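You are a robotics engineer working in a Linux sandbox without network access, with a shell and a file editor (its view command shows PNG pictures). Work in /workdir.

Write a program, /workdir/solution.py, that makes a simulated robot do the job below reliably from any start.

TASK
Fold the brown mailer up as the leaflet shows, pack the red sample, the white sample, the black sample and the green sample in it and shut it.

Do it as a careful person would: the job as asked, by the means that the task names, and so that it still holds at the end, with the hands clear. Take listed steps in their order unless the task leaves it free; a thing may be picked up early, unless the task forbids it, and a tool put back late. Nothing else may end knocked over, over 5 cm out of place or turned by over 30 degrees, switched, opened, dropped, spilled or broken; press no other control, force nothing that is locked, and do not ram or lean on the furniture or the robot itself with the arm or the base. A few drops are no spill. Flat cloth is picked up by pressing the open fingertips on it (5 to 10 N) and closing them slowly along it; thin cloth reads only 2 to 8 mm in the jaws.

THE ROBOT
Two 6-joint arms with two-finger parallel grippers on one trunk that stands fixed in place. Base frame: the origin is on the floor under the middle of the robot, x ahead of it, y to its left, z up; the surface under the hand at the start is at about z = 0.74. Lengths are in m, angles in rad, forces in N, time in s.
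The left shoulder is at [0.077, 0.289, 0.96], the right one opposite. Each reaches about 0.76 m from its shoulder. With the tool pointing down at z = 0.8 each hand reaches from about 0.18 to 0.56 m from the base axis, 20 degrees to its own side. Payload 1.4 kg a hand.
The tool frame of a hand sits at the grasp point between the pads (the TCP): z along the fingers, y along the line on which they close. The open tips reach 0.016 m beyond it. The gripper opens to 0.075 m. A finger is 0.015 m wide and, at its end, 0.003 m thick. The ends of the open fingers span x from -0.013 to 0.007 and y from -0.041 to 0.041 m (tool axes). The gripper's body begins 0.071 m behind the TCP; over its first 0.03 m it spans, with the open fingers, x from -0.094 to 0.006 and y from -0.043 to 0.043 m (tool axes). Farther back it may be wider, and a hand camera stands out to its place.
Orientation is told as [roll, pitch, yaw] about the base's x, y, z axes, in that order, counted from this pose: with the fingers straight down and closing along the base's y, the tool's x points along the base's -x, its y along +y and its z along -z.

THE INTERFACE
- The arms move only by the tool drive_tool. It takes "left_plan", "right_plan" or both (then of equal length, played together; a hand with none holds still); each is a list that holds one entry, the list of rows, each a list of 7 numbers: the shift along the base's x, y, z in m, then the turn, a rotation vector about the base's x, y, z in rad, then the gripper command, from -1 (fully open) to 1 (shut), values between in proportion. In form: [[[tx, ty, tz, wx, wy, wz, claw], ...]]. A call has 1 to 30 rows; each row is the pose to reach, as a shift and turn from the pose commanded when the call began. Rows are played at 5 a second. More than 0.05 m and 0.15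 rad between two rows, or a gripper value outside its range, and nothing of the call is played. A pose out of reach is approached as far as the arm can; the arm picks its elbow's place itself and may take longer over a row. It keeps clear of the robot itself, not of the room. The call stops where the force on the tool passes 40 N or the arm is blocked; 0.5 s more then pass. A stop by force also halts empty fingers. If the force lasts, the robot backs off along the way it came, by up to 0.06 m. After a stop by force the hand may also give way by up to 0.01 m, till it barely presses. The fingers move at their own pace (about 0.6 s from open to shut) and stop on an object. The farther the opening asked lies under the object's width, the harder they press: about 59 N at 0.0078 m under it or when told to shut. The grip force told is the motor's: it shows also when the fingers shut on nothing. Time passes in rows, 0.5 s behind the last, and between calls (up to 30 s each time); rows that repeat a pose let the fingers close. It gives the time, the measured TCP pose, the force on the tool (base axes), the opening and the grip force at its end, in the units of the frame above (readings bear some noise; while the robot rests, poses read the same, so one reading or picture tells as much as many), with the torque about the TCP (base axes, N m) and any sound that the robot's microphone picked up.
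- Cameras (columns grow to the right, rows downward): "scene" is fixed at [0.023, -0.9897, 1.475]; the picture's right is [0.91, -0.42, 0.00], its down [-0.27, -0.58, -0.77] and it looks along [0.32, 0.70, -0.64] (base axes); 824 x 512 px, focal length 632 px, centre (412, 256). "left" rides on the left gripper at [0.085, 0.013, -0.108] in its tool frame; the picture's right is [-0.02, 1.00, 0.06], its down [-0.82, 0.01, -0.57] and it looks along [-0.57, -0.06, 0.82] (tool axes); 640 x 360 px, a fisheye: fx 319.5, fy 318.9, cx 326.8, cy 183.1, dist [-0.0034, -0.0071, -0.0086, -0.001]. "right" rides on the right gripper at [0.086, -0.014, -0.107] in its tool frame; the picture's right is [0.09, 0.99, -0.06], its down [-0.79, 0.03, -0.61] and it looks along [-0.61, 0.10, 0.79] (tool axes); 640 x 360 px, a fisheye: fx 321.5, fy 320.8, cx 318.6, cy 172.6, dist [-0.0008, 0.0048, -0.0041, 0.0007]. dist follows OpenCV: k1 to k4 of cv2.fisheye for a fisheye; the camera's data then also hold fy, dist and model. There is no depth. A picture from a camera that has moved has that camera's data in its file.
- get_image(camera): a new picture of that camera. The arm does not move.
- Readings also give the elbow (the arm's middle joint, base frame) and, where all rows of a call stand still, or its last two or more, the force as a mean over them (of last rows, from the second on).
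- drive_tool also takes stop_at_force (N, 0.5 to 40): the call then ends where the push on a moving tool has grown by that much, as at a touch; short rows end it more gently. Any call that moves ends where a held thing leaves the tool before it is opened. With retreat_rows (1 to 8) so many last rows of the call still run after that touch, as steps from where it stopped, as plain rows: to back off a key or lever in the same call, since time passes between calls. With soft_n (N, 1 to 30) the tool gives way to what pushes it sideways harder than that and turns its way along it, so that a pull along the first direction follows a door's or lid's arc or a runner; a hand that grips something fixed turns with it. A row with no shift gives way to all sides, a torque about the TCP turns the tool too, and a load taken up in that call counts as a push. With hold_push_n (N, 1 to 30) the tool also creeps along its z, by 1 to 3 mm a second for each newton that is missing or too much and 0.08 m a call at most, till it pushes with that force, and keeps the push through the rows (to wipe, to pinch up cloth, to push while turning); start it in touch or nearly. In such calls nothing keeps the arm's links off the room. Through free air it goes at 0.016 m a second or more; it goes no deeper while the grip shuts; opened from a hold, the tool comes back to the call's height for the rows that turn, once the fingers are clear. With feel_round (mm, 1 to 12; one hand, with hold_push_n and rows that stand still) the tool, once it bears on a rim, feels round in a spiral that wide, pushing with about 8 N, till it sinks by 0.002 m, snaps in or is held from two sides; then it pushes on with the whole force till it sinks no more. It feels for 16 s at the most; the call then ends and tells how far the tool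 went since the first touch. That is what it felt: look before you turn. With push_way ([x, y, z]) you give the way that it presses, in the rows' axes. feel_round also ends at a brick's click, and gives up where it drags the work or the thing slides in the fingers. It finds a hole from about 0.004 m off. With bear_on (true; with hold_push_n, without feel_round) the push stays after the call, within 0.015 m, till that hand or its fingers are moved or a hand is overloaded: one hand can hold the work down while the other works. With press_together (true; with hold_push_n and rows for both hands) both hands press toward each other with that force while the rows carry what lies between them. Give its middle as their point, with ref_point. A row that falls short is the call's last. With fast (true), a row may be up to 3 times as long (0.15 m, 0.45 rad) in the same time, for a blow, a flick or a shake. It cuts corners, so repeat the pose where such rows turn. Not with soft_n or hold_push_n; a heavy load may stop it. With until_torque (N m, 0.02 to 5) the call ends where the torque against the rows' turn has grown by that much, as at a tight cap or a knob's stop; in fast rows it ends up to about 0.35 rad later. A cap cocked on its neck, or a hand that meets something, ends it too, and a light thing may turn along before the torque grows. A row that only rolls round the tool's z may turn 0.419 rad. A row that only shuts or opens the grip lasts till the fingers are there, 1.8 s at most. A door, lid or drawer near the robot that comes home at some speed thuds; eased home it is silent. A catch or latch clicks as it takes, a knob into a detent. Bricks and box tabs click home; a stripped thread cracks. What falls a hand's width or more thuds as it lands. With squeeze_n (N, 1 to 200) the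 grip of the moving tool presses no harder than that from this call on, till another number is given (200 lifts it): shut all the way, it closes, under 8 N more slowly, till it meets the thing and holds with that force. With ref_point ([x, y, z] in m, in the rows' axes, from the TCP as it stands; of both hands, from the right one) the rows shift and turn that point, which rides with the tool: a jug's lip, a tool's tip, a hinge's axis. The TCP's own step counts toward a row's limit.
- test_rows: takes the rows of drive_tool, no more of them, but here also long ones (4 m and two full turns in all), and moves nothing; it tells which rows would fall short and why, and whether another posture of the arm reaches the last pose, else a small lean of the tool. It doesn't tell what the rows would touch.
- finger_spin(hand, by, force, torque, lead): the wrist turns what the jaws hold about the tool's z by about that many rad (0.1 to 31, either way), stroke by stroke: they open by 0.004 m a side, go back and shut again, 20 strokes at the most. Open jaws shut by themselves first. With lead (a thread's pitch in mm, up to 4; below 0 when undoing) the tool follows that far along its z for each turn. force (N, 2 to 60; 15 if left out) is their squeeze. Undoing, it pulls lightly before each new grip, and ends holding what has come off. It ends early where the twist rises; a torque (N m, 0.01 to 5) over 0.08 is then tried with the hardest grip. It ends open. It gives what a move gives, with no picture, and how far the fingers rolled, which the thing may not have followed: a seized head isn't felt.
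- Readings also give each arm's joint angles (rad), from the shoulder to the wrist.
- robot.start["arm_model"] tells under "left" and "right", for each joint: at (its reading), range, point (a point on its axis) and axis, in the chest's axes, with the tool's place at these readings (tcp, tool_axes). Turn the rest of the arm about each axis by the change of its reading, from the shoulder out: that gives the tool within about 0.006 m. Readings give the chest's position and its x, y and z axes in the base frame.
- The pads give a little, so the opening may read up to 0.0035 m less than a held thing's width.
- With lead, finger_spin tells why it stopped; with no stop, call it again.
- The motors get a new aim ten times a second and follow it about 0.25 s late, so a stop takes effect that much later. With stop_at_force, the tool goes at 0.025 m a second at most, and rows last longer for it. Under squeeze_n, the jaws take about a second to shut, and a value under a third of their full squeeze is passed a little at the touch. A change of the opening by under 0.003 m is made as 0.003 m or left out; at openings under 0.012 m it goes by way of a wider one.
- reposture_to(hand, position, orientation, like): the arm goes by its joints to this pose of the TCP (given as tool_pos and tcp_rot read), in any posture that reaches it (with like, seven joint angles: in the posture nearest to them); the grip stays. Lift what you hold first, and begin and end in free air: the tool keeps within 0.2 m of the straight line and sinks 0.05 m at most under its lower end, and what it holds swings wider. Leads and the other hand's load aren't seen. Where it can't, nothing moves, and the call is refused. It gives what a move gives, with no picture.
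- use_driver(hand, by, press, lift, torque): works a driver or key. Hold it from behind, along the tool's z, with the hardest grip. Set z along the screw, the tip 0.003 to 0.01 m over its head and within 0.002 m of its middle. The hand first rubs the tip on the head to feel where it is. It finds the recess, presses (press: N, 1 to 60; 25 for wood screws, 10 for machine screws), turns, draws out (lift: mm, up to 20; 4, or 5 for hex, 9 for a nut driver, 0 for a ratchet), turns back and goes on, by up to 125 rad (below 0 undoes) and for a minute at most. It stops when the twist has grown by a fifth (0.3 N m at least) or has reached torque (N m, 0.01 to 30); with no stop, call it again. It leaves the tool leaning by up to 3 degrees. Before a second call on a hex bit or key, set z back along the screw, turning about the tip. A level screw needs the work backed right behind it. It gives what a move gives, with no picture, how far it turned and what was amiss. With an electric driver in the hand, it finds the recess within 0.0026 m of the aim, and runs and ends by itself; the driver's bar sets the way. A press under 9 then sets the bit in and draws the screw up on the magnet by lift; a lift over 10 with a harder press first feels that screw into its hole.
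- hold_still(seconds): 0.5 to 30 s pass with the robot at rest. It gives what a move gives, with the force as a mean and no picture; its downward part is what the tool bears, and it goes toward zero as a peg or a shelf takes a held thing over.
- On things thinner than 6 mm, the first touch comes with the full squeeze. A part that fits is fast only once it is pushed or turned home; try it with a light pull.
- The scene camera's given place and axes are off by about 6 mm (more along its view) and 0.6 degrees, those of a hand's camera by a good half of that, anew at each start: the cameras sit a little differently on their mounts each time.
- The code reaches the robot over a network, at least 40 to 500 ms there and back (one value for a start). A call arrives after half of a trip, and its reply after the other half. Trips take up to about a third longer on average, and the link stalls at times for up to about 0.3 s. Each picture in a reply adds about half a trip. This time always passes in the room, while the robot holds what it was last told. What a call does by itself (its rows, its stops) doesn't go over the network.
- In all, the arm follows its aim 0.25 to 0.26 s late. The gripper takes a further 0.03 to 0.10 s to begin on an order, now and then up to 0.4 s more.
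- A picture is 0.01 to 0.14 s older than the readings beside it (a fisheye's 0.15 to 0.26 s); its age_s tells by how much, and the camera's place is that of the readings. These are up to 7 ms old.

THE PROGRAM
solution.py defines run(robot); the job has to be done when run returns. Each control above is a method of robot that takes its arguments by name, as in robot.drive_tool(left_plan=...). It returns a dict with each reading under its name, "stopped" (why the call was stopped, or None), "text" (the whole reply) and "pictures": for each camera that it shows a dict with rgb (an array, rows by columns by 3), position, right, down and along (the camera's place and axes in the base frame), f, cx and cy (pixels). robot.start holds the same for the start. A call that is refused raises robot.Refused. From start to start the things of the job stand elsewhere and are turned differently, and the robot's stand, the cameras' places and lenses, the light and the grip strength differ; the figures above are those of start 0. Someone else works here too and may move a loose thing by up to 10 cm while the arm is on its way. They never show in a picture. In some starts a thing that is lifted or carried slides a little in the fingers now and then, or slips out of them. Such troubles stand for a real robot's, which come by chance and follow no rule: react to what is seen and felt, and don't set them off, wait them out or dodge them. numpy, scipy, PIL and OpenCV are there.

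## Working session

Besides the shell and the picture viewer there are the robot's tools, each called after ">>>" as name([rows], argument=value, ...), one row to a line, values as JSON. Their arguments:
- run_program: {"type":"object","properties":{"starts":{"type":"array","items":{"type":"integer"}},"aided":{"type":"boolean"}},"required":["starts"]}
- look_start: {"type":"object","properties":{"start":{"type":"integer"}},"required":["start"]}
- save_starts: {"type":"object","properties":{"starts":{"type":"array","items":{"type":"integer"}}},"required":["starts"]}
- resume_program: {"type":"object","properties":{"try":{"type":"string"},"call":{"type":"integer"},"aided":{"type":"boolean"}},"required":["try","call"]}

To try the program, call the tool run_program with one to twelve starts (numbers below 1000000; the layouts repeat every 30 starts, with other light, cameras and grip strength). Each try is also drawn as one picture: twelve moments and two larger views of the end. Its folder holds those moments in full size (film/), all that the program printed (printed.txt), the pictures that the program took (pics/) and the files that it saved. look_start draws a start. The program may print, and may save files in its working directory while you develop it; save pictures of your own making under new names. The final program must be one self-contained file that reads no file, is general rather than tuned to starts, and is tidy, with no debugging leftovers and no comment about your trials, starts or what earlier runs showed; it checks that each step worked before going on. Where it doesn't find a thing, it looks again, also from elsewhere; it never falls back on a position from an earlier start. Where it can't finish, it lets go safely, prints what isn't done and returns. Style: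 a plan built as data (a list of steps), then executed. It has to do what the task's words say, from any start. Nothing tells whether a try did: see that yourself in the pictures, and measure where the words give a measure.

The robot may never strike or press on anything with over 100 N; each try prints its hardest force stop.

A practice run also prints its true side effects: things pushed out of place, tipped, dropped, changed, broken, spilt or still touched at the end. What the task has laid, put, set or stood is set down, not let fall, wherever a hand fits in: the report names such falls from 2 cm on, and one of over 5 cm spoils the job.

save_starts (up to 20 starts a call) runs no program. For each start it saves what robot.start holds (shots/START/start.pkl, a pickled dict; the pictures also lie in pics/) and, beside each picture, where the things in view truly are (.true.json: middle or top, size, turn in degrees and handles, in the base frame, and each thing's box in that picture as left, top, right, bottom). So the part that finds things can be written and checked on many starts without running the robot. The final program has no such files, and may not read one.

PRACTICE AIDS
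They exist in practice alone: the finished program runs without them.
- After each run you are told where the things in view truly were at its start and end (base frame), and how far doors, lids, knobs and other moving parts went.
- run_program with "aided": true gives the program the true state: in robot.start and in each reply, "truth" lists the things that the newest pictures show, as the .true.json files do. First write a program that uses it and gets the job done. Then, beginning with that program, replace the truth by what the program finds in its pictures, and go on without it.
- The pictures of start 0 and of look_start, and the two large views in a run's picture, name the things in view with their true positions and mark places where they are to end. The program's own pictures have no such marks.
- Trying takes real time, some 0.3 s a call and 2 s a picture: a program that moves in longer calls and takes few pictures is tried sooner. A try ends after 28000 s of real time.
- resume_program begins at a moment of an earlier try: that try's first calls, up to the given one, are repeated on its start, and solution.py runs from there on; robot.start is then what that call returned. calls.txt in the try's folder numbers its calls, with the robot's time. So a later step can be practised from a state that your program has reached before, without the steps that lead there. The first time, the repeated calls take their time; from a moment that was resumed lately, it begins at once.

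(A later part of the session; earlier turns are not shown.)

```bash
cd /workdir && cat src/00_head.py src/35_table.py src/40_hands.py
```

```text
"""Fold a flat mailer into a box, pack four samples in it and shut it.

The job is the list of steps that make_plan() returns, at the end of this file.
Lengths are in mm, angles in degrees, forces in N and torques in N mm; a pose is a 4 x 4 matrix.
The mailer's frame has its origin in the middle of the floor panel, x toward the lid and z up.
Moves on the mailer are written for the left hand and mirrored for the right one.
"""
import re
from collections import namedtuple
from contextlib import suppress
from copy import copy
from functools import lru_cache, partial
from itertools import product

import cv2
import numpy as np
from numpy.linalg import inv, norm, solve
from scipy import ndimage
from scipy.linalg import block_diag
from scipy.spatial import cKDTree

# ---------------------------------------------------------------- geometry


def cos(angle):
    return np.cos(np.radians(angle))


def sin(angle):
    return np.sin(np.radians(angle))


def atan(y, x):
    return np.degrees(np.arctan2(y, x))


def wrap(angle, period=360):
    return (angle + period / 2) % period - period / 2


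def ramp(values, zero, one):
    return np.clip((values - zero) / (one - zero), 0, 1)


def shift(x=0, y=0, z=0):
    pose = np.eye(4)
    pose[:3, 3] = x, y, z
    return pose


def turn(x=0, y=0, z=0):
    """The pose that turns by this rotation vector."""
    pose = np.eye(4)
    pose[:3, :3] = cv2.Rodrigues(np.radians([x, y, z]))[0]
    return pose


def turn_of(pose):
    return np.degrees(cv2.Rodrigues(pose[:3, :3].copy())[0].ravel())


def nudge(six):
    return shift(*six[:3]) @ turn(*six[3:])


def change(first, second):
    """The shift and the turn, in the outer axes, that lead from one pose to another."""
    return np.r_[second[:3, 3] - first[:3, 3], turn_of(second @ inv(first))]


def between(first, second, share):
    step = change(first, second) * share
    pose = turn(*step[3:]) @ first
    pose[:3, 3] = first[:3, 3] + step[:3]
    return pose


def carry(pose, points):
    return np.asarray(points) @ pose[:3, :3].T + pose[:3, 3]


def lay_out(spots, points):
    """The points of a thing for each of many spots (x, y, yaw) on the table."""
    x, y, yaw = np.atleast_2d(spots).T[:, :, None]
    u, v, w = np.moveaxis(np.asarray(points, float), -1, 0)
    return np.stack([x + cos(yaw) * u - sin(yaw) * v, y + sin(yaw) * u + cos(yaw) * v, 0 * x + w], -1)


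def grid(*axes):
    return np.stack(np.meshgrid(*axes, indexing="ij"), -1).reshape(-1, len(axes)).astype(float)


def climb(score, spots, step, rounds):
    """The spot with the highest score, sought ever more finely round the best of the given ones."""
    around = grid(*[(-1, 0, 1)] * 3) * step
    for finer in 0.6 ** np.arange(rounds + 1):
        scores = np.concatenate([score(part) for part in np.array_split(spots, 1 + len(spots) // 2000)])
        best = spots[np.argsort(-scores)[:max(3, int(24 * finer), len(spots) // 50)]]
        spots = (best[:, None] + around * finer).reshape(-1, 3)
    return best[0], scores.max()


# ---------------------------------------------------------------- things on the table


def paint(view, colour):
    """How much each pixel looks like the top of this sample, from 0 to 1."""
    light, warmth, green = np.moveaxis(view.tint, -1, 0)
    grey = ramp(warmth, 0.25, 0.1) * ramp(abs(green), 0.12, 0.07)
    dark = ramp(light - cv2.blur(cv2.dilate(light, np.ones((45, 45))), (25, 25)), -0.3, -0.55)
    like = {"red": ramp(warmth - 2 * green, 0.45, 0.7) * ramp(green - 0.1 * ramp(warmth, 0.75, 1.2), -0.02, -0.06),
            "green": ramp(green, 0.07, 0.14),
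            "black": grey * np.maximum(dark * ramp(light, -0.25, -0.5), ramp(light, -0.7, -1)),
            "white": grey * (1 - dark) * ramp(light, -1, -0.7)}[colour]
    return like * view.clear


def sample_rim(floor):
    """Points round the foot of a sample, the way outward at each, and the way to its top."""
    rim, along, corner = (part[::2] for part in trace(SAMPLE[:2] / 2 * [(1, 1), (1, -1), (-1, -1), (-1, 1)]))
    return rim[corner > 3] + (0, 0, floor), np.cross((0, 0, 1), along[corner > 3]), SAMPLE * (0, 0, 1)


def find_sample(views, colour, floor, spots, step):
    """The spot, near one of these, where a sample of this colour lies, and how well it matches (0 to 1).

    A sample has a painted top with a groove along it, and brown sides.
    """
    rim, outward, up = sample_rim(floor)
    top = np.vstack([rim - 1.5 * outward, grid((-20, 0, 20), (-11, 11), [floor])]) + up
    shape = (top[abs(top[:, 1]) > 3], grid(np.linspace(-29, 29, 8), [0], [floor]) + up,
             rim + 0.2 * up, rim + 0.85 * up, rim + 2 * outward + up, rim + 4 * outward, rim + up)
    looks = []
    for view in views:
        like = paint(view, colour)
        line = np.log(view.rgb[..., 0 if colour == "green" else 1]) * (-1 if colour == "white" else 1)
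        line = cv2.morphologyEx(line, cv2.MORPH_TOPHAT, np.ones((9, 9)))
        ridge = line / (cv2.dilate(line, np.ones((5, 5))) + 1e-6) if len(views) == 1 else 1.5
        line = ramp(line, 0.03, 0.1) * ridge * view.clear
        line = np.maximum(line, 0.5 * ramp(cv2.GaussianBlur(line, (0, 0), 3), 0.05, 0.3))
        slope = np.hypot(*np.gradient(cv2.GaussianBlur(np.log(view.rgb[..., 2]), (0, 0), 1.2)))
        looks.append((view, like, line, ramp(slope, 0.006, 0.025) * view.clear, view.brown * (1 - like),
                      view.clear - (view.brown if colour == "white" else like)))

    def score(some):
        face, groove, low, high, beyond, before, border = (lay_out(some, points) for points in shape)
        normals = lay_out(some * (0, 0, 1), outward)
        total, seen = np.full((6, len(some)), 0.01), np.full((6, len(some)), 0.05)
        for view, like, line, edge, side, unlike in looks:
            rays = view.pose[:3, 3] - high
            distance = norm(rays, axis=-1)
            shown = ramp((rays * normals).sum(-1) / distance, 0.08, 0.4)
            clear = view.read(view.clear, high)
            sides = (view.read(side, low) + view.read(side, high)) / 2
            parts = ((view.read(like, face), clear), (view.read(unlike, beyond), clear),
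                     (sides * shown + 0.015 * clear, clear * (shown + 0.025)),
                     (view.read(view.brown, before) * shown, clear * shown),
                     (view.read(line, groove), view.read(view.clear, groove)), (view.read(edge, border), clear))
            sharpness = (view.focal[0] / distance[:, 0]) ** 2
            total += sharpness * [found.mean(1) for found, _ in parts]
            seen += sharpness * [could.mean(1) for _, could in parts]
        face, beyond, sides, before, groove, border = np.minimum(total / seen, 1)
        return (face * (0.1 + 0.9 * beyond) * (0.2 + 0.8 * sides) * (1 - 0.7 * before) * (0.15 + 0.85 * groove)
                * (0.1 + 0.9 * border))

    return climb(score, spots, step, 7)


def mean_seen(views, images, points):
    """The mean of the views' images over each set of points; a point that no view shows counts as 0."""
    return (sum(view.read(image, points) for view, image in zip(views, images))
            / (0.1 + sum(view.read(view.clear, points) for view in views))).mean(1)


def find_upturned(views, floor, spots, step):
    """As find_sample, for a sample that shows its underside: it is brown all over."""
    rim, outward, up = sample_rim(floor)
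    inside = np.vstack([rim - 1.5 * outward, rim - 1.5 * outward + up, rim * (0.5, 0.5, 1) + up])
    likes = [view.brown * ramp(abs(view.tint[..., 2]), 0.13, 0.07) for view in views]

    def score(some):
        body, low, high = (lay_out(some, points) for points in (inside, rim + 3 * outward, rim + 3 * outward + up))
        bounded = sum(np.maximum(view.read(view.clear - view.brown, low), view.read(view.clear - view.brown, high))
                      for view in views)
        shown = sum(np.maximum(view.read(view.clear, low), view.read(view.clear, high)) for view in views)
        return mean_seen(views, likes, body) ** 2 * (bounded / (0.1 + shown)).mean(1)

    return climb(score, spots, step, 7)


def find_packed(views, colour, floor, spots):
    """As find_sample, for a sample on the brown floor of the box: only its paint tells it."""
    top = grid(np.linspace(-28, 28, 8), (-18, -12, -6, 6, 12, 18), [floor + SAMPLE[2]])
    likes = [paint(view, colour) for view in views]
    return climb(lambda some: mean_seen(views, likes, lay_out(some, top)), spots, (5, 5, 12), 4)


class Table:
    """A map of the table top: how far each place is from its near edge and from anything in the way."""
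    CELL, X, Y = 5, np.arange(60, 1000, 5), np.arange(-800, 801, 5)

    def __init__(self, views, mailer, samples):
        """The mailer and the samples, which can be moved, do not count as being in the way."""
        height = mailer[2, 3] - CARD / 2
        cells = grid(self.X, self.Y, [height]).reshape(len(self.X), len(self.Y), 3)
        x, y = cells[..., 0], cells[..., 1]
        boxes = lay_out(samples, grid((-0.5, 0.5), (-0.5, 0.5), (0, 1)) * (SAMPLE + (10, 10, 2)) + (0, 0, height))
        bare, seen = 0.05, 0.05
        for view in views:
            light, warmth, green = np.moveaxis(cv2.GaussianBlur(view.tint, (0, 0), 1), -1, 0)
            plain = (np.hypot(*np.gradient(light)) < 0.022) & (abs(warmth) < 0.24) & (abs(green) < 0.08) & (light > -0.9)
            shown = cv2.erode(view.clear, np.ones((25, 25)))
            for corners in view.project(boxes):
                cv2.fillConvexPoly(shown, cv2.convexHull(np.int32(corners)), 0)
            rays = view.pose[:3, 3] - cells
            weight = view.read(cv2.erode(shown, np.ones((5, 5))), cells) * view.focal[0] * rays[..., 2] / (rays ** 2).sum(-1)
            bare, seen = bare + weight * view.read(np.float32(plain), cells), seen + weight
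        loose = np.vstack([carry(mailer, card_points({}, 8)), *sample_points(samples)])
        away = cKDTree(loose[:, :2]).query(cells[..., :2], distance_upper_bound=50)[0]
        bare, covered = bare / seen, away < 26

        def edges(slope):
            """On lines of this slope: how sharply the bare top ends, and where, toward the robot and toward the wall."""
            use = ~covered & (abs(y) < 500)
            line = np.int32(np.clip((x - slope * y - self.X[0])[use] / self.CELL, 0, len(self.X) - 1))
            level = (np.bincount(line, bare[use], len(self.X)) + 1) / (np.bincount(line, None, len(self.X)) + 1)
            wide = ndimage.uniform_filter1d(level, 9)
            near = (np.roll(wide, -7) ** 4 - level) * (self.X < 380)
            far = (np.roll(wide, 7) - level) * (self.X > self.X[near.argmax()] + 530)
            return near.max() + far.max(), slope, self.X[near.argmax()], self.X[far.argmax()]

        _, self.slope, self.near, far = max(map(edges, np.arange(-0.2, 0.2, 0.005)))
        depth = x - self.slope * y
        fringe = (depth < self.near + 25) | ((x < 250) & (abs(y) < 420))  # the edge, and the robot's own shadow
        blobs = ndimage.label((ndimage.uniform_filter(bare, 2) < 0.5) & ~covered & ~fringe)[0]
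        free = ((blobs == 0) | (np.bincount(blobs.ravel())[blobs] < 30)) & (depth < far)
        patches = ndimage.label(ndimage.distance_transform_edt(free & (depth > self.near)) > 5)[0]
        top = patches == np.bincount(patches[(away < 8) & (patches > 0)]).argmax()
        free &= (ndimage.distance_transform_edt(~top) <= 6) | fringe
        self.distances = (ndimage.distance_transform_edt(free) - ndimage.distance_transform_edt(~free)) * self.CELL

    def room(self, points):
        where = (np.moveaxis(points[..., :2] - (self.X[0], self.Y[0]), -1, 0)) / self.CELL
        return ndimage.map_coordinates(self.distances, where, order=1, mode="nearest")

    def inset(self, points):
        return points[..., 0] - self.slope * points[..., 1] - self.near


def sample_points(spots, height=0):
    return lay_out(spots, grid(np.linspace(-0.5, 0.5, 7), np.linspace(-0.5, 0.5, 5), [0]) * SAMPLE + (0, 0, height))


# ---------------------------------------------------------------- moving the hands

Aim = namedtuple("Aim", "pose gap wrench")
FULL_SQUEEZE = 200


class Trouble(Exception):
    """A step has not gone as it should."""


def need(condition, otherwise):
    if not condition:
        raise Trouble(otherwise)


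def tilt(inward=0, forward=0, spin=0):
    """An attitude of the hand, counted from fingers down; the fingers then point inward and forward."""
    return turn(y=-forward) @ turn(x=-inward) @ turn(z=spin)


def aim(place, attitude=np.eye(4), gap=0, point=TIP, force=(0, 0, 0), torque=(0, 0, 0), contact=None):
    """The hand with this point of it at the place, exerting a force there (or at contact) and a torque."""
    pose = shift(*place) @ attitude @ DOWN @ shift(*np.negative(point))
    lever = pose[:3, :3] @ (contact or point)
    return Aim(pose, gap, np.r_[force, np.cross(lever, force) + torque])


def placed(frame, goal, side=1):
    """An aim, given in this frame and mirrored if side is -1, in the room."""
    mirror = np.diag([1, side, 1, 1])
    axes = (frame @ mirror)[:3, :3]
    return Aim(frame @ mirror @ goal.pose @ mirror, goal.gap, np.r_[axes @ goal.wrench[:3], side * axes @ goal.wrench[3:]])


def blend(first, second, share):
    return Aim(between(first.pose, second.pose, share), *(a + (b - a) * share for a, b in zip(first[1:], second[1:])))


def strides(first, second, longest, widest):
    step = change(first, second)
    return max(norm(step[:3]) / longest, norm(step[3:]) / widest)


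class Hands:
    """Moves the tools to their true aims. The joints are springs, so a force is made by aiming beyond."""

    def __init__(self, robot, eyes):
        self.robot, self.eyes, self.reading = robot, eyes, robot.start
        self.sent, self.aims, self.drift = {}, {}, {}
        self.heard, self.squeeze, self.margin = "", FULL_SQUEEZE, 0
        for hand in SIDE:
            self.start_afresh(hand, self.gap(hand))

    def gap(self, hand):
        return 1000 * self.reading[f"{hand}_opening"]

    def joints(self, hand):
        roll, pitch, yaw = np.degrees(self.reading[f"{hand}_tcp_rot"])
        place = np.multiply(self.reading[f"{hand}_tool_pos"], 1000)
        return joints_for(hand, shift(*place) @ turn(z=yaw) @ turn(y=pitch) @ turn(x=roll) @ DOWN)[0]

    def pose(self, hand):
        return self.eyes.tool(hand, self.joints(hand))

    def shortfall(self, hand):
        return carry(self.aims[hand].pose, TIP) - carry(self.pose(hand), TIP)

    def start_afresh(self, hand, gap):
        """Command the pose that the hand has, so that the pose from which the next rows count is known."""
        with suppress(self.robot.Refused):
            self.robot.reposture_to(hand=hand, position=list(self.reading[f"{hand}_tool_pos"]),
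                                    orientation=list(self.reading[f"{hand}_tcp_rot"]),
                                    like=list(self.reading[f"{hand}_joint angles"]))
        self.sent[hand] = links(hand, self.joints(hand))[-1]
        self.aims[hand] = Aim(self.pose(hand), gap, np.zeros(6))
        self.drift[hand] = self.joints(hand), np.zeros(6)

    def view(self, camera):
        picture = self.robot.get_image(camera=camera)["pictures"][camera]
        return View(camera, picture, {hand: self.joints(hand) for hand in SIDE}, {hand: self.gap(hand) for hand in SIDE})

    def swing(self, hand, goal, start=None):
        """The way to an aim on which all joints turn evenly."""
        start = start or self.aims[hand]
        first, last = (self.eyes.joints(hand, end.pose)[0] for end in (start, goal))
        count = int(strides(start.pose, goal.pose, 80, 13) + abs(last - first)[5] / 60) + 1
        return [blend(start, goal, share)._replace(pose=self.eyes.tool(hand, first + (last - first) * share))
                for share in np.arange(1, count) / count] + [goal]

    def move(self, paths, speed=150, wait=0, squeeze=None):
        """Lead each hand along its list of aims, in step with the other, then wait for so many seconds.

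        A squeeze holds until another is given.
        """
        self.squeeze, self.margin = squeeze or self.squeeze, 0.5
        rows = [{hand: self.aims[hand] for hand in paths}]
        for index in range(max(map(len, paths.values()))):
            legs = {hand: (rows[-1][hand], path[min(index, len(path) - 1)]) for hand, path in paths.items()}
            count = int(np.ceil(max(max(strides(a.pose, b.pose, speed / 5, 7.5), abs(b.gap - a.gap) / 25,
                                        norm(b.wrench[:3] - a.wrench[:3]) / 6, 1) for a, b in legs.values()) - 1e-6))
            rows += [{hand: blend(*leg, (row + 1) / count) for hand, leg in legs.items()} for row in range(count)]
        rows = rows[1:] + rows[-1:] * round(5 * wait)
        while rows:
            rows = self.play(rows)

    def command(self, hand, goal):
        """The pose to ask for: beyond the aim by what the friction and the wanted force take up."""
        joints = self.eyes.joints(hand, goal.pose)[0]
        before, way = self.drift[hand]
        way = np.clip(way + 2 * (joints - before), -1, 1)
        self.drift[hand] = joints, way
        joints = joints + way * JOINT_LAG + joint_torques(hand, joints, goal.wrench) / JOINT_STIFFNESS
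        pose = links(hand, np.clip(joints, JOINT_RANGE[0] + self.margin, JOINT_RANGE[1] - self.margin))[-1]
        return shift(x=max(0, -before_trunk(arm_balls(hand, pose, goal.gap)))) @ pose

    def play(self, rows):
        """Send the rows, and return those that are left if the robot breaks off."""
        orders, last = [], self.sent
        for index, row in enumerate(rows):
            poses = {hand: self.command(hand, goal) for hand, goal in row.items()}
            count = 1 + int(max(strides(last[hand], poses[hand], 49, 8.4) for hand in row))
            orders += [(index, {hand: between(last[hand], poses[hand], (part + 1) / count) for hand in row})
                       for part in range(count)]
            last = poses
        for first in range(0, len(orders), 30):
            batch = orders[first:first + 30]
            plans = {f"{hand}_plan": [[self.order(hand, poses[hand], rows[index][hand].gap) for index, poses in batch]]
                     for hand in rows[0]}
            try:
                self.reading = self.robot.drive_tool(**plans, squeeze_n=self.squeeze)
            except self.robot.Refused as refusal:
                raise Trouble(refusal) from refusal
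            text, stopped = self.reading["text"], self.reading["stopped"]
            self.heard += "".join(re.findall(r"heard:.*", text))
            if stopped or "out of reach" in text:
                number = re.search(r"row (\d+)", stopped or text)
                index = batch[min(int(number[1]), len(batch)) - 1 if number else 0][0]
                return self.take_up(rows[index:], stopped)
            self.sent.update(batch[-1][1])
            self.aims.update(rows[batch[-1][0]])
        return []

    def take_up(self, rows, stopped):
        """The rows to go on with after a joint has met its end, a finger has lost touch or a press has jolted."""
        holding = {hand: goal for hand, goal in self.aims.items() if hand not in rows[0]}
        for hand, goal in {**(holding if stopped else {}), **rows[0]}.items():
            self.start_afresh(hand, goal.gap)
        rows = [{**holding, **row} for row in rows]
        if not stopped:
            self.margin += 2
            need(self.margin < 7 and "at its end" in self.reading["text"], "a pose was out of reach")
        elif "left the tool" not in stopped:
            hand = "left" if "left hand" in stopped else "right"
            need("force" in stopped and any(norm(row[hand].wrench[:3]) > 3 for row in rows[:5]), stopped)
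            rows = [{**row, hand: row[hand]._replace(wrench=0.75 * row[hand].wrench)} for row in rows]
        return [{**self.aims, **holding}] * 2 + rows

    def order(self, hand, pose, gap):
        step = change(self.sent[hand], pose)
        return np.r_[step[:3] / 1000, np.radians(step[3:]), np.clip(1 - 2 * gap / WIDEST, -1, 1)].tolist()
```

```bash
cd /workdir && cat src/50_job.py src/55_carry.py src/80_plan.py
```

```text
# ---------------------------------------------------------------- the job and what is known about it

CAMERAS = ("left", "right", "scene")
HOME = aim((260, 270, 930), gap=WIDEST)
LOOKOUT = aim((-70, 125, 170), tilt(0, 8, -10), WIDEST)
SURVEY = [aim(place, tilt(*attitude), WIDEST) for place, attitude in (
    ((250, 300, 970), (0, 0, 0)), ((260, 100, 970), (0, 0, 0)), ((400, 170, 950), (0, 0, 60)),
    ((350, 150, 880), (40, 0, 85)), ((330, 100, 860), (25, 0, 0)), ((380, 200, 940), (0, 0, -80)))]
SEARCH = [HOME, aim((400, 260, 920), tilt(0, 10, 30), WIDEST), aim((330, 200, 930), tilt(0, 15, -40), WIDEST)]
CLOSE_UPS = [aim(place, tilt(*attitude), WIDEST) for place, attitude in (
    ((-20, 160, 70), (45, 5, 0)), ((20, 130, 110), (55, 0, 88)), ((-70, 130, 60), (0, 0, 0)),
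    ((0, 130, 50), (-10, 27, 0)), ((-10, 170, 130), (25, 5, -75)))]
ANYWHERE = grid(np.arange(170, 760, 14), np.arange(-640, 641, 14), np.arange(0, 180, 45))
NEARBY = grid(range(-24, 25, 8), range(-24, 25, 8), range(-24, 25, 12))


class Job:
    def __init__(self, robot):
        self.eyes = Eyes()
        self.hands = Hands(robot, self.eyes)
        self.folds = dict.fromkeys(PANELS, 0)
        self.samples, self.packed, self.upturned = {}, {}, {}
        self.table = self.route = self.berth = None

    def go(self, hand, path, other=None, **options):
        """Lead a hand along aims in the mailer's frame, and the other hand along other if that is given."""
        paths = {hand: path, OTHER[hand]: other}
        self.hands.move({hand: [placed(self.eyes.mailer(), goal, SIDE[hand]) for goal in path]
                         for hand, path in paths.items() if path}, **options)

    def visit(self, goal, frame=None, hands=SIDE):
        """Swing the hands through free air to an aim in a frame, the mailer's unless one is given."""
        frame = self.eyes.mailer() if frame is None else frame
        pressing = {hand: self.hands.aims[hand] for hand in hands if self.hands.aims[hand].wrench.any()}
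        if pressing:
            self.hands.move({hand: [Aim(shift(z=rise) @ goal.pose, goal.gap, np.zeros(6)) for rise in (0, 5, 15, 60)]
                             for hand, goal in pressing.items()})
        self.hands.move({hand: self.hands.swing(hand, placed(frame, goal, SIDE[hand])) for hand in hands}, 220, 0.2)

    def look(self, cameras=CAMERAS):
        views = [self.hands.view(camera) for camera in cameras]
        self.eyes.develop(views)
        return views

    def locate(self, views, panels=PANELS):
        """Bring the mailer's place up to date by the outline of these panels."""
        before = self.eyes.spot
        share = self.eyes.fit(views, self.folds, panels)
        if share < 0.55:
            first = self.eyes.spot
            for view in views:
                view.slack = np.zeros(6)
            self.eyes.develop(views)
            around = before + grid(np.arange(-120, 121, 20), np.arange(-120, 121, 20), np.arange(-40, 41, 10))
            self.eyes.state[Eyes.SPOT] = self.eyes.seek(views, self.folds, around, (10, 10, 5))[0]
            again = self.eyes.fit(views, self.folds, panels, (30, 20, 12, 8, 5, 3, 3))
            if again < max(share, 0.3):
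                self.eyes.state[Eyes.SPOT] = first if share > 0.3 else before
            need(max(share, again) > 0.3, "the mailer was not seen")

    def inspect(self, shapes=({},)):
        """Look at the box from the lookout. Bring its place up to date, and its folds by the likeliest of the shapes."""
        self.visit(LOOKOUT)
        views = self.look()
        self.folds.update(self.eyes.likeliest(views, self.folds, shapes))
        self.locate(views, BODY)
        self.folds.update(self.eyes.likeliest(views, self.folds, shapes))
        return views

    def nearer_hand(self, spot):
        return "left" if spot[1] > self.berth[1] else "right"

    def gauge(self, views, name, low, high, step=4):
        """Bring the angle of a crease up to date."""
        self.folds.update(self.eyes.likeliest(views, self.folds, [{name: angle} for angle in range(low, high + 1, step)]))
        return self.folds[name]

    def spy(self, views, colour, spots=ANYWHERE, step=(6, 6, 18)):
        """Note where a sample lies on the table, either way up, if the views show it near one of the spots."""
        self.samples.pop(colour, None)
        beside = [view.without(view.silhouette(self.eyes.mailer(), self.folds)) for view in views]
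        spot, match = find_sample(beside if self.folds["back"] else views, colour, self.eyes.table, spots, step)
        if match > (0.29 if colour == "white" else 0.15):
            self.samples[colour], self.upturned[colour] = spot, False
        elif self.table:
            free = np.minimum(self.table.room(spots), self.table.inset(spots))
            spot, match = find_upturned(beside, self.eyes.table, spots[free >= min(free.max(), 10)], step)
            if match > 0.5:
                self.samples[colour], self.upturned[colour] = spot, True
        return colour in self.samples

    def spy_closely(self, hand, colour, spot):
        """As spy, with the camera of a hand that hovers over the spot, and in the light that is there."""
        views = self.look([hand])
        around = grid(range(-60, 61, 5), range(-60, 61, 5), [self.eyes.table])
        views[0].balance(palest(views, lay_out(spot, around)[0], 60))
        return self.spy(views, colour, spot + NEARBY, (4, 4, 8))

    def holds_card(self, hand, name):
        need(0.7 < self.hands.gap(hand) < 6, f"the {name} is not in the fingers")

    def let_go(self):
        """Stop pressing, open, draw the fingers out and go home, as far as each of that can be done."""
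        slack = {hand: Aim(self.hands.pose(hand), goal.gap, np.zeros(6)) for hand, goal in self.hands.aims.items()}
        loose = {hand: goal._replace(gap=max(goal.gap, min(self.hands.gap(hand) + 30, WIDEST)))
                 for hand, goal in slack.items()}
        with suppress(Trouble):
            self.hands.move({hand: [slack[hand]] + [loose[hand]] * 3 for hand in SIDE}, squeeze=FULL_SQUEEZE)
        for hand, goal in loose.items():
            poses = [goal.pose @ shift(z=-back) for back in (0, 20, 50, 80, 110)]
            poses = [goal.pose] + [pose for pose in poses if self.eyes.joints(hand, pose)[1] > -15]
            poses.append(shift(z=max(self.eyes.table + 130 - poses[-1][2, 3], 0)) @ poses[-1])
            with suppress(Trouble):
                self.hands.move({hand: [goal._replace(pose=pose) for pose in poses]}, 100)
        for hand in SIDE:
            with suppress(Trouble):
                self.visit(HOME, np.eye(4), [hand])


# ---------------------------------------------------------------- finding things


def survey(job):
    """Find the flat blank and the samples, learn the arms' errors and map the table."""
    eyes, views = job.eyes, []
    for goal in SURVEY:
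        job.visit(goal, np.eye(4))
        views += [job.hands.view(camera) for camera in (SIDE if views else CAMERAS)]
    eyes.fit_mounts(views)
    eyes.develop(views)
    places = np.arange(220, 620, 30), np.arange(-300, 301, 30)
    guesses = [eyes.seek(views, {}, grid(*places, np.arange(yaw, yaw + 60, 15)), (15, 15, 7))
               for yaw in range(-150, 180, 60)]
    for spot, _ in sorted(guesses, key=lambda guess: -guess[1]):
        eyes.state[Eyes.SPOT] = *spot[:2], wrap(spot[2])
        if eyes.fit(views, {}, spans=(40, 30, 20, 12, 8, 5, 3, 3), learn=True) > 0.6:
            break
    else:
        raise Trouble("the flat mailer was not seen")
    for colour in COLOURS:
        job.spy(views, colour)
    take_stock(job)
    job.table = Table(views, eyes.mailer(), list(job.samples.values()))


def take_stock(job):
    """Look all over the table, from one place after another, for the samples whose place is not known."""
    views = []
    missing = [colour for colour in COLOURS if colour not in {**job.samples, **job.packed}]
    for goal in SEARCH:
        if missing:
            job.visit(goal, np.eye(4))
            views += job.look()
            missing = [colour for colour in missing if not job.spy(views, colour)]
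    need(not missing, f"the {' and the '.join(missing)} sample cannot be seen")


# ---------------------------------------------------------------- carrying samples

SQUEEZE, HOVER, MARGINS = 15, 55, (0, -4, -8)
Grip = namedtuple("Grip", "hand twist lean ahead", defaults=[0])
SLOTS = [(x, side * 42, lean, ahead) for x, lean, ahead in ((29, 38, -8), (-21, 22, 0)) for side in (1, -1)]
DOORSTEPS = ((4, 215), (4, 185), (30, 200), (4, 245))


def on_sample(job, spot, grip, rise=0, gap=WIDEST, press=0):
    frame = shift(*spot[:2], job.eyes.table) @ turn(z=spot[2] + grip.twist)
    return placed(frame, aim((grip.ahead, 0, 6 + rise), tilt(0, grip.lean), gap, force=(0, 0, -press)))


def closely(path):
    """The aims of a path, with more between them."""
    yield path[0]
    for first, second in zip(path, path[1:]):
        count = int(strides(first.pose, second.pose, 22, 7)) + 1
        yield from (blend(first, second, (part + 1) / count) for part in range(count))


def clearance(job, hand, things, path):
    """About how many mm the arm has to spare along a path; things is a tree of points to keep off."""
    least = np.inf
    for goal in closely(path):
        balls = arm_balls(hand, goal.pose, goal.gap)
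        middles, radii = balls[:, :3], balls[:, 3]
        height = middles[:, 2] - radii - job.eyes.table
        clutter = np.maximum(job.table.room(middles) - radii - 10 + height / 7, height - 275) / 2
        least = min(least, 3 * (job.eyes.joints(hand, goal.pose)[1] - 2), before_trunk(balls) - 5, clutter.min(),
                    height[radii > 12].min() - 8, (things.query(middles)[0] - radii - height / 25).min() - 2)
        if least < min(MARGINS):
            break
    return least


def plan_carry(job, colour, choices):
    """A grip on the sample and a spot to which it can be carried, from the first list of spots that has one."""
    spot = job.samples[colour]
    others = [place for name, place in job.samples.items() if name != colour]
    card = carry(job.eyes.mailer(), card_points(job.folds, 8))
    things = cKDTree(np.vstack([card[card[:, 2] > job.eyes.table + 5], np.zeros((1, 3)),
                                *(sample_points(place, job.eyes.table + SAMPLE[2])[0] for place in others)]))
    hand = job.nearer_hand(spot)
    room_for = partial(clearance, job, hand, things)
    options = []
    for twist, cost in ((0, 0), (90, 15), (14, 20), (-14, 20), (27, 35), (-27, 35)):
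        for grip in (Grip(hand, twist + half, lean) for half in (0, 180) for lean in (0, 15, -15, 30, -28, 42)):
            room = room_for([on_sample(job, spot, grip)])
            if room > min(MARGINS):
                room = min(room, room_for(way_to(job, spot, grip)))
                awkward = cost + abs(grip.lean) / 2 + abs(wrap(spot[2] + grip.twist)) / 15
                options.append((awkward - min(room, 25), room, grip))
    for targets, margin, (_, room, grip) in product(choices, MARGINS, sorted(options)):
        for target in targets if room > margin else ():
            if (room_for([on_sample(job, target, grip)]) > margin + 8 and room_for(way_to(job, target, grip)) > margin
                    and room_for(skim(job, spot, target, grip)) > margin):
                return grip, target
    raise Trouble(f"no way to take the {colour} sample")


def way_to(job, spot, grip):
    """From the hand's home to where it hovers over a spot and sees it, coming down only at the end."""
    hover = on_sample(job, spot, grip._replace(ahead=grip.ahead - max(grip.lean, 0) / 2), HOVER)
    home = placed(np.eye(4), HOME, SIDE[grip.hand])
    return [home, *job.hands.swing(grip.hand, hover._replace(pose=shift(-10, 0, 45) @ hover.pose), home), hover]


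def skim(job, start, end, grip):
    """The way of a held sample from one spot to another, level and low over the table."""
    start, end = (on_sample(job, spot, grip, 28, 0) for spot in (start, end))
    return [goal._replace(pose=shift(z=end.pose[2, 3] - goal.pose[2, 3]) @ goal.pose)
            for goal in [start] + job.hands.swing(grip.hand, end, start)]


def take(job, colour, grip):
    """Go to the sample, look at it closely and grip it. Returns the spot where it lies."""
    before = job.samples[colour]
    way = way_to(job, before, grip)
    job.visit(HOME, np.eye(4))
    job.hands.move({grip.hand: way}, 200, 0.2)
    job.spy_closely(grip.hand, colour, before)
    if colour not in job.samples or any(abs(job.samples[colour] - before) > 15):
        job.hands.move({grip.hand: way[::-1]}, 200)
        raise Trouble(f"the {colour} sample is not where it was seen")
    spot = job.samples.pop(colour)
    job.hands.move({grip.hand: [on_sample(job, spot, grip, rise) for rise in (30, 18, 9, 3, 0)]}, wait=0.2)
    job.hands.move({grip.hand: [on_sample(job, spot, grip, gap=0)]}, wait=0.8, squeeze=SQUEEZE)
    still_held(job, colour, grip)
    return spot


def still_held(job, colour, grip):
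    width = SAMPLE[0 if grip.twist % 180 == 90 else 1]
    need(abs(job.hands.gap(grip.hand) - width) < 6, f"the {colour} sample is not in the fingers")


def put(job, spot, grip, height, gap, way_out):
    """Set the held sample down, open to the gap, rise and go on along the way out."""
    at = partial(on_sample, job, spot, grip)
    job.hands.move({grip.hand: [at(height + 8, 0), at(height + 3, 0), at(height, 0, 1.5)]}, 80, 0.2)
    job.hands.move({grip.hand: [at(height, gap)] * 4 + [at(height + 20, gap), at(height + 35, gap)]}, 80)
    job.hands.move({grip.hand: way_out}, squeeze=FULL_SQUEEZE)


def move_sample(job, colour, *choices):
    """Carry a sample to a spot that can be reached, from the first list of spots that has one."""
    grip, target = plan_carry(job, colour, choices)
    spot = take(job, colour, grip)
    job.hands.move({grip.hand: skim(job, spot, target, grip)})
    still_held(job, colour, grip)
    way = way_to(job, target, grip)[::-1]
    put(job, target, grip, 0, WIDEST, way[:1] * 2)
    seen = job.spy_closely(grip.hand, colour, target + (0, 0, wrap(grip.twist, 90)))
    job.hands.move({grip.hand: way}, 200)
    need(seen, f"the {colour} sample is not where it was put")


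def in_room(spot, x, y, yaw):
    """A spot given in the frame of another spot, in the room."""
    return np.r_[lay_out(spot, [(x, y, 0)])[0, 0, :2], spot[2] + yaw]


def lay_ready(job, colour, side):
    """Bring the sample to lie square beside the box, by way of a slanting spot if the wrist needs that."""
    doorsteps = np.array([in_room(job.eyes.spot, x, side * y, yaw) for x, y in DOORSTEPS for yaw in (90, 270)])

    def lies_at(spot, reach):
        off = job.samples[colour] - spot
        return norm(off[:2]) < reach and abs(wrap(off[2], 180)) < 12

    for _ in range(4):
        if any(lies_at(spot, 15) for spot in doorsteps):
            return
        slanting = [spot + (0, side * out, yaw) for out in (30, 80) for yaw in (45, 135, 90) for spot in doorsteps]
        move_sample(job, colour, doorsteps, [spot for spot in slanting if not lies_at(spot, 80)])
    raise Trouble(f"the {colour} sample does not lie ready")


def pack(job, colour):
    """Take the sample by its ends and set it into a free corner of the box."""
    berth_box(job, 2)
    take_stock(job)
    hand = job.nearer_hand(job.samples[colour])
    lay_ready(job, colour, SIDE[hand])
    job.inspect()
    need(at_berth(job, 3), "the box has been pushed aside")
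    in_box = partial(in_room, job.eyes.spot)
    taken = np.array([(0, 0, 0), *job.packed.values()])

    def worth(slot):
        return min(norm((taken - in_box(*slot[:2], 0))[:, :2], axis=1).min(), 42), slot[1] * SIDE[hand]

    x, y, lean, ahead = max(SLOTS, key=worth)
    slot, grip = in_box(x, y, 90), Grip(hand, -90, lean, ahead)
    job.samples[colour][2] = slot[2] + wrap(job.samples[colour][2] - slot[2], 180)
    spot = take(job, colour, grip)
    for *stations, speed in (((spot, 25), (in_box(x - 15, SIDE[hand] * 200, 90), 82), 150),
                             ((in_box(x - 10, y, 90), 82), (slot, 45), 120)):
        job.hands.move({hand: [on_sample(job, place, grip, rise, 0) for place, rise in stations]}, speed)
        still_held(job, colour, grip)
    put(job, slot, grip, CARD, 69, [on_sample(job, in_box(x - 15, y, 90), grip, 110, 69)])
    if job.upturned[colour]:
        job.packed[colour] = slot  # brown on brown it can't be seen, but the fingers have felt it all the way


def is_packed(job, colour):
    views = job.inspect()
    spots = np.array([in_room(job.eyes.spot, *spot) for spot in grid(range(-42, 43, 12), range(-72, 73, 12), range(0, 180, 30))])
    spot, match = find_packed(views[:2], colour, job.eyes.table + CARD, spots)
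    if match > 0.3:
        job.packed[colour] = spot
        job.samples.pop(colour, None)
    return colour in job.packed


# ---------------------------------------------------------------- the plan

Step = namedtuple("Step", "name act check arguments", defaults=[None, ()])
TRIES = 6


def make_plan():
    plan = [Step("find the mailer and the samples", survey),
            Step("move samples out of the way", make_room),
            Step("slide the mailer between the hands", slide_blank),
            Step("look at the mailer closely", calibrate)]
    for hand in SIDE:
        plan += [Step(f"fold the {hand} {end} ear", fold_ear, ear_stands, (hand, end)) for end in EARS]
        plan += [Step(f"curl the {hand} side", curl_side, side_curls, (hand,))]
    plan += [Step("stand the walls up and lock the right side", lock_first_side, partial(side_stands, "right")),
             Step("lock the left side", lock_second_side, partial(side_stands, "left")),
             Step("set the box straight for packing", berth_box)]
    plan += [Step(f"pack the {colour} sample", pack, is_packed, (colour,)) for colour in COLOURS]
    return plan + [Step("set the box straight for shutting", berth_box),
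                   Step("fold the wings and the flap", crease_lid, lid_creased),
                   Step("shut the lid", shut_lid, lid_is_shut)]


def carry_out(job, step):
    """Do a step and check it. After trouble let go, see how things stand and try again."""
    for attempt in range(TRIES):
        try:
            if not (attempt and step.check and step.check(job, *step.arguments)):
                step.act(job, *step.arguments)
                need(not step.check or step.check(job, *step.arguments), "it does not look done")
            return True
        except Trouble as trouble:
            print(f"{step.name}: {trouble}")
            job.let_go()
    return False


def run(robot):
    job, plan = Job(robot), make_plan()
    for index, step in enumerate(plan):
        if not carry_out(job, step):
            print("Not done:", "; ".join(step.name for step in plan[index:]))
            return
    print("The mailer is folded, packed and shut.")
```

```bash
cd /workdir && cat runs/100_start153/out.txt | cut -c1-260 | tail -70
```

```text
#21 22s 0 find the mailer and the  | [398  -3 -12 735] err[ 0.6 -1.  -0.2  2. ]
#21 22s 1 move samples out of the  | [398  -3 -12 735] err[ 0.6 -1.  -0.2  2. ]
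#28 55s 2 slide the mailer between | [390 -30  -5 735] err[-0.2 -1.6  0.2  2. ]
#46 78s 3 look at the mailer close | [390 -29  -5 735] err[ 0.  -1.4  0.2  2.1]
#56 101s 4 fold the left front ear | [390 -30  -5 735] err[-0.3 -0.7  0.2  2.1] lfe90
#62 119s 5 fold the left back ear | [390 -30  -5 735] err[-0.3 -0.7  0.2  2.1] lbe90
#68 130s 6 curl the left side | [390 -30  -5 735] err[-0.3 -0.7  0.2  2.1] lT16 lI6
#79 155s 7 fold the right front ear | [390 -30  -5 735] err[ 0.1 -2.3  0.2  2.1] rfe90
#85 173s 8 fold the right back ear | [390 -30  -5 735] err[ 0.1 -2.3  0.2  2.1] rbe90
#91 185s 9 curl the right side | [390 -30  -5 735] err[ 0.1 -2.3  0.2  2.1] rT16 rI7
   #125 heard: click, click
#132 299s 10 stand the walls up and l | [391 -30  -5 735] err[ 1.1 -1.6  0.1  2.1] F89 rO90 rT90 rI90
   #138 heard: click, click
#145 329s 11 lock the left side | [392 -31  -5 735] err[ 1.  -1.  -0.3  2.1] lO90 lT90 lI89
#153 343s 12 set the box straight for | [391   2   0 735] err[ 0.1 -1.3  0.4  2.1]
#182 396s 13 pack the red sample | [389  -5   2 735] err[ 1.1 -1.8 -0.1  2.1]
   spy white False None true [380. 239. -89. 740.]
!! pack the white sample: the white sample is not where it was put
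   spy white True [381.  204.5  90.1] true [392. 161. -89. 740.]
!! pack the white sample: the white sample is not where it was seen
   spy white False None true [393. 157. -89. 740.]
!! pack the white sample: the white sample is not where it was seen
   spy white False None true [393. 157. -89. 740.]
!! pack the white sample: the white sample is not where it was seen
   spy white True [393.9 156.2  97.6] true [393. 157. -89. 740.]
   spy white False None true [393. 157. -89. 740.]
!! pack the white sample: the white sample is not where it was seen
   spy white False None true [393. 157. -89. 740.]
!! pack the white sample: the white sample is not where it was seen
#287 563s 14 pack the white sample | [389  -5   2 735] err[ 1.  -1.8  0.   2.1]
!! Not done: pack the white sample; pack the black sample; pack the green sample; set the box straight 
real 860s cpu 41s
```

```bash
cd /workdir && cat runs/100_start151/out.txt | cut -c1-300 | tail -50; cat dev/load.py; cat tmp/v1.py; cat tmp/l1.py
```

```text
#21 22s 0 find the mailer and the  | [305  43   7 741] err[ 0.9 -0.6 -0.2  1.7]
#65 136s 1 move samples out of the  | [305  43   7 741] err[ 0.9 -0.6 -0.2  1.7]
#79 157s 2 slide the mailer between | [391  67   4 741] err[ 0.1 -0.4  0.4  1.7]
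#97 181s 3 look at the mailer close | [391  67   4 741] err[-0.1  0.1  0.4  2. ]
   gauge left front ear 96 true 89.6
#107 204s 4 fold the left front ear | [391  67   4 741] err[ 0.2 -0.1  0.4  2. ] lfe90
#113 222s 5 fold the left back ear | [391  67   4 741] err[0.2 0.9 0.4 2. ] lbe90
   gauge left top 30 true 18.4
#119 234s 6 curl the left side | [391  67   4 741] err[0.2 0.9 0.4 2. ] lT18 lI6
#130 260s 7 fold the right front ear | [392  67   4 741] err[ 0.5 -1.2  0.4  2. ] rfe90
#136 278s 8 fold the right back ear | [392  67   4 741] err[ 0.5 -1.2  0.4  2. ] rbe90
   gauge right top 22 true 15.1
#142 290s 9 curl the right side | [392  67   4 741] err[ 0.5 -1.2  0.4  2. ] rT15 rI6
   gauge front 60 true 43.9
   gauge front 60 true 43.9
   gauge front 60 true 43.9
!! stand the walls up and lock the right side: the front wall does not come up
   fit 0.53 [393.4  65.    5.2]
   fit 0.53 [393.5  65.    5.3]
   gauge front 60 true 53.3
   gauge front 70 true 53.3
!! stand the walls up and lock the right side: the front wall has sprung back
   fit 0.22 [392.7  65.8   6.2]
   fit 0.51 [397.6  58.7  13.1]
!! stand the walls up and lock the right side: the back ear is not in the fingers
   fit 0.51 [396.4  60.8  17.5]
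   fit 0.52 [396.4  60.3  17.6]
!! stand the walls up and lock the right side: the back ear is not in the fingers
   fit 0.49 [394.8  61.2  21.3]
   fit 0.49 [394.8  61.1  21.3]
!! stand the walls up and lock the right side: the back ear is not in the fingers
   fit 0.48 [384.   63.5  27.8]
   fit 0.50 [384.2  63.   27.9]
   gauge front 60 true 53.2
   gauge back 90 true 56.5
!! stand the walls up and lock the right side: the tabs of the right side have not clicked ho
#326 788s 10 stand the walls up and l | [384  63  28 741] err[ 23.2 -36.   -7.1   2. ] F54 B44 rO50 rT22 rI28
!! Not done: stand the walls up and lock the right side; lock the left side; set the box straight for p
real 1373s cpu 41s
import sys,glob,pickle,time,os
os.chdir('/workdir')
for f in sorted(glob.glob('/workdir/src/[0-9]*.py')): exec(compile(open(f).read(),f,'exec'))
np.set_printoptions(precision=1,suppress=True,linewidth=200)
def readpose(d,h):
    r,p,y=np.degrees(d[h+'_tcp_rot']); return shift(*np.multiply(d[h+'_tool_pos'],1000))@turn(z=y)@turn(y=p)@turn(x=r)@DOWN
def oldviews(path):
    L=pickle.load(open(path+'/log.pkl','rb')); V=[]; T={}
    for d in L:
        for t in d.get('truth',[]): T[t['name']]=t
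        if d['tag']=='pic':
            for c,p in d['pictures'].items(): V.append(View(c,p,{h:joints_for(h,readpose(d,h))[0] for h in SIDE},{h:d[h+'_opening']*1000 for h in SIDE}))
    return V,T
def sheet(ims,cols,w,path='tmp/a.png'):
    ims=[cv2.resize(np.uint8(np.clip(i,0,255)),(w,int(w*ims[0].shape[0]/ims[0].shape[1])),interpolation=cv2.INTER_AREA) for i in ims]; ims+=[ims[0]*0]*(-len(ims)%cols)
    cv2.imwrite(path,np.vstack([np.hstack(ims[i:i+cols]) for i in range(0,len(ims),cols)])[...,::-1])
SURV=(1,2,4,7,9,12,15,16,19,20,24,25)
def surveyed(s):
    V,T=oldviews(f'runs/049_start{s}'); e=Eyes(); e.state,e.doubt,sl=pickle.load(open(f'tmp/s{s}.pkl','rb'))
    for v,x in zip(V,sl): v.slack=x
    e.develop(V); return V,T,e
def getlog(d):
    if '_' not in d: d,=[os.path.basename(x) for x in glob.glob('runs/%s_*'%d)]
    return pickle.load(open('runs/%s/log.pkl'%d,'rb'))
def eyes_at(e):
    y=Eyes(); y.state=e['state'].copy(); y.white=dict(e['white']); return y
def jts(e): return {h:joints_for(h,readpose(e,h))[0] for h in SIDE}
def viewat(L,n,y=None):
    e=[x for x in L if x['n']==n][0]; r=[x for x in L if x['n']<=n and 'left_tool_pos' in x][-1]; (c,p),=e['pictures'].items()
    v=View(c,{**p,'rgb':cv2.imdecode(p['rgb'],1)},jts(r),{h:r[h+'_opening']*1000 for h in SIDE})
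    if y is not False: (y or eyes_at(e)).develop([v])
    return v
def truthat(L,n):
    T={}
    for e in L:
        if e['n']<=n:
            for t in e.get('truth',[]): T[t['name']]=t
    return T
def jobat(d,n):
    if '_' not in d: d,=[os.path.basename(x) for x in glob.glob('runs/%s_*'%d)]
    dd,e,h,t=pickle.loads(pickle.load(open('runs/%s/states.pkl'%d,'rb'))[n][1]); j=Job.__new__(Job); vars(j).update(dd); j.eyes=Eyes(); vars(j.eyes).update(e)
    j.hands=Hands.__new__(Hands); h['aims']={k:Aim(*v) for k,v in h['aims'].items()}; vars(j.hands).update(h); j.hands.eyes=j.eyes
    if t: j.table=Table.__new__(Table); vars(j.table).update(t); j.table.distances=np.float64(j.table.distances)
    return j
import sys; A_=sys.argv[1:]
exec(open('/workdir/dev/load.py').read())
ims=[]; col=A_[0]
for a in A_[1:]:
    r,ns=a.split(':'); L=getlog(r)
    for n in map(int,ns.split(',')):
        v=viewat(L,n); t=truthat(L,n)[col+' sample']; c=np.multiply(t['centre'],1000)
        p=v.project(c[None])[0]; im=np.uint8(np.clip(v.rgb,0,255)).copy(); cv2.circle(im,np.int32(p).tolist(),int(70*v.focal[0]/norm(c-v.pose[:3,3])),(255,0,0),1)
        ims.append(cv2.resize(im,(640,360)))
sheet(ims,2,640)
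exec(open('dev/load.py').read())
B=pickle.load(open('tmp/boards.pkl','rb')); ims=[]
for d in sys.argv[1:]:
    St=pickle.load(open(f'runs/{d}/states.pkl','rb')); j=jobat(d,min(n for n,v in St.items() if v[0]>=1)); p=B[int(d.split('start')[1])%30][1]
    L=getlog(d); V=[viewat(L,e['n'],j.eyes) for e in L if e['n']<=21 and e['call']=='get_image']
    T=j.table=Table(V,j.eyes.mailer(),list(j.samples.values())); plan_route(j)
    u=np.array([cos(p[2]),sin(p[2])]); n=np.array([-u[1],u[0]]); C=[p[:2],p[:2]+420*u,p[:2]+420*u+150*n,p[:2]+150*n]
    im=np.dstack([np.clip(T.distances*3,0,255)]*2+[np.clip(abs(T.distances)*3,0,255)])[::-1,::-1].copy(); im=cv2.resize(im,None,fx=2,fy=2)
    def P(p): return int(2*(len(T.Y)-1-(p[1]+800)/5)),int(2*(len(T.X)-1-(p[0]-60)/5))
    cv2.polylines(im,[np.int32([P(c) for c in C])],True,(255,0,0))
    for c in lay_out(j.route[-1],np.vstack([WRISTS,HEELS]))[0]: cv2.circle(im,P(c),2,(0,200,0),-1)
    for c in lay_out(j.route[-1],RIM)[0]: cv2.circle(im,P(c),1,(160,100,0),-1)
    print(d,j.berth,j.route[-1]); ims.append(im)
sheet(ims,2,642)
```

```bash
cd /workdir && grep -n "get_image" runs/100_start153/calls.txt | awk -F: '$1>180' | cut -c1-70 | head -50; cat dev/pics
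```

```text
181:181 396.7 s get_image
182:182 396.9 s get_image
185:185 402.9 s get_image
192:192 416.7 s get_image
200:200 433.6 s get_image
201:201 433.7 s get_image
202:202 433.9 s get_image
204:204 436.2 s get_image
205:205 436.3 s get_image
206:206 436.5 s get_image
208:208 439.7 s get_image
209:209 439.8 s get_image
210:210 439.9 s get_image
213:213 445.3 s get_image
221:221 460.1 s get_image
222:222 460.2 s get_image
223:223 460.4 s get_image
225:225 461.7 s get_image
226:226 461.9 s get_image
227:227 462.0 s get_image
230:230 467.3 s get_image
238:238 482.1 s get_image
239:239 482.3 s get_image
240:240 482.4 s get_image
242:242 484.8 s get_image
243:243 484.9 s get_image
244:244 485.1 s get_image
247:247 492.7 s get_image
255:255 509.6 s get_image
256:256 509.7 s get_image
257:257 509.8 s get_image
259:259 512.2 s get_image
260:260 512.4 s get_image
261:261 512.5 s get_image
264:264 520.5 s get_image
272:272 537.8 s get_image
273:273 537.9 s get_image
274:274 538.0 s get_image
276:276 540.4 s get_image
277:277 540.6 s get_image
278:278 540.7 s get_image
281:281 548.3 s get_image
#!/usr/bin/env python
"pics RUN n n n ... : pictures of these calls with the model outline; or a-b"
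exec(open('/workdir/dev/load.py').read())
L=getlog(sys.argv[1]); ns=[]
for a in sys.argv[2:]:
    if a[0].isdigit(): r=list(map(int,a.split('-'))); ns+=[e['n'] for e in L if r[0]<=e['n']<=r[-1] and len(e['pictures'])==1]
ims=[]
for n in ns:
    e=[x for x in L if x['n']==n][0]; y=eyes_at([x for x in L if x['n']>n and x['call']!='get_image'][0] if any(x['n']>n and x['call']!='get_image' for x in L) else e); v=viewat(L,n,y); im=cv2.imdecode(list(e['pictures'].values())[0]['rgb'],1)
    if 'raw' not in sys.argv:
        for name,pose in panel_poses(e['folds']).items():
            for u in v.project(carry(y.mailer()@pose,EDGES[name][0])): cv2.circle(im,tuple(np.int32(np.clip(u,-999,9999)).tolist()),0,(0,0,255),-1)
    if v.camera=='scene':
        c=np.int32(np.clip(v.project(carry(y.mailer(),(20,0,50))),(176,99),(824-176,512-99))); im=cv2.resize(im[c[1]-99:c[1]+99,c[0]-176:c[0]+176],(640,360),interpolation=cv2.INTER_CUBIC)
    cv2.putText(im,'%d %s'%(n,v.camera),(5,20),0,.6,(255,255,0),2); ims.append(im)
c=1 if len(ims)==1 else 2 if len(ims) in(2,4) else 3 if len(ims)<13 else 4
sheet(ims,c,{1:800,2:640,3:520,4:400}[c])
```

```bash
cd /workdir && python tmp/v1.py white 100_start153:185,192,213,230,247,264
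```

```text
(no output)
```

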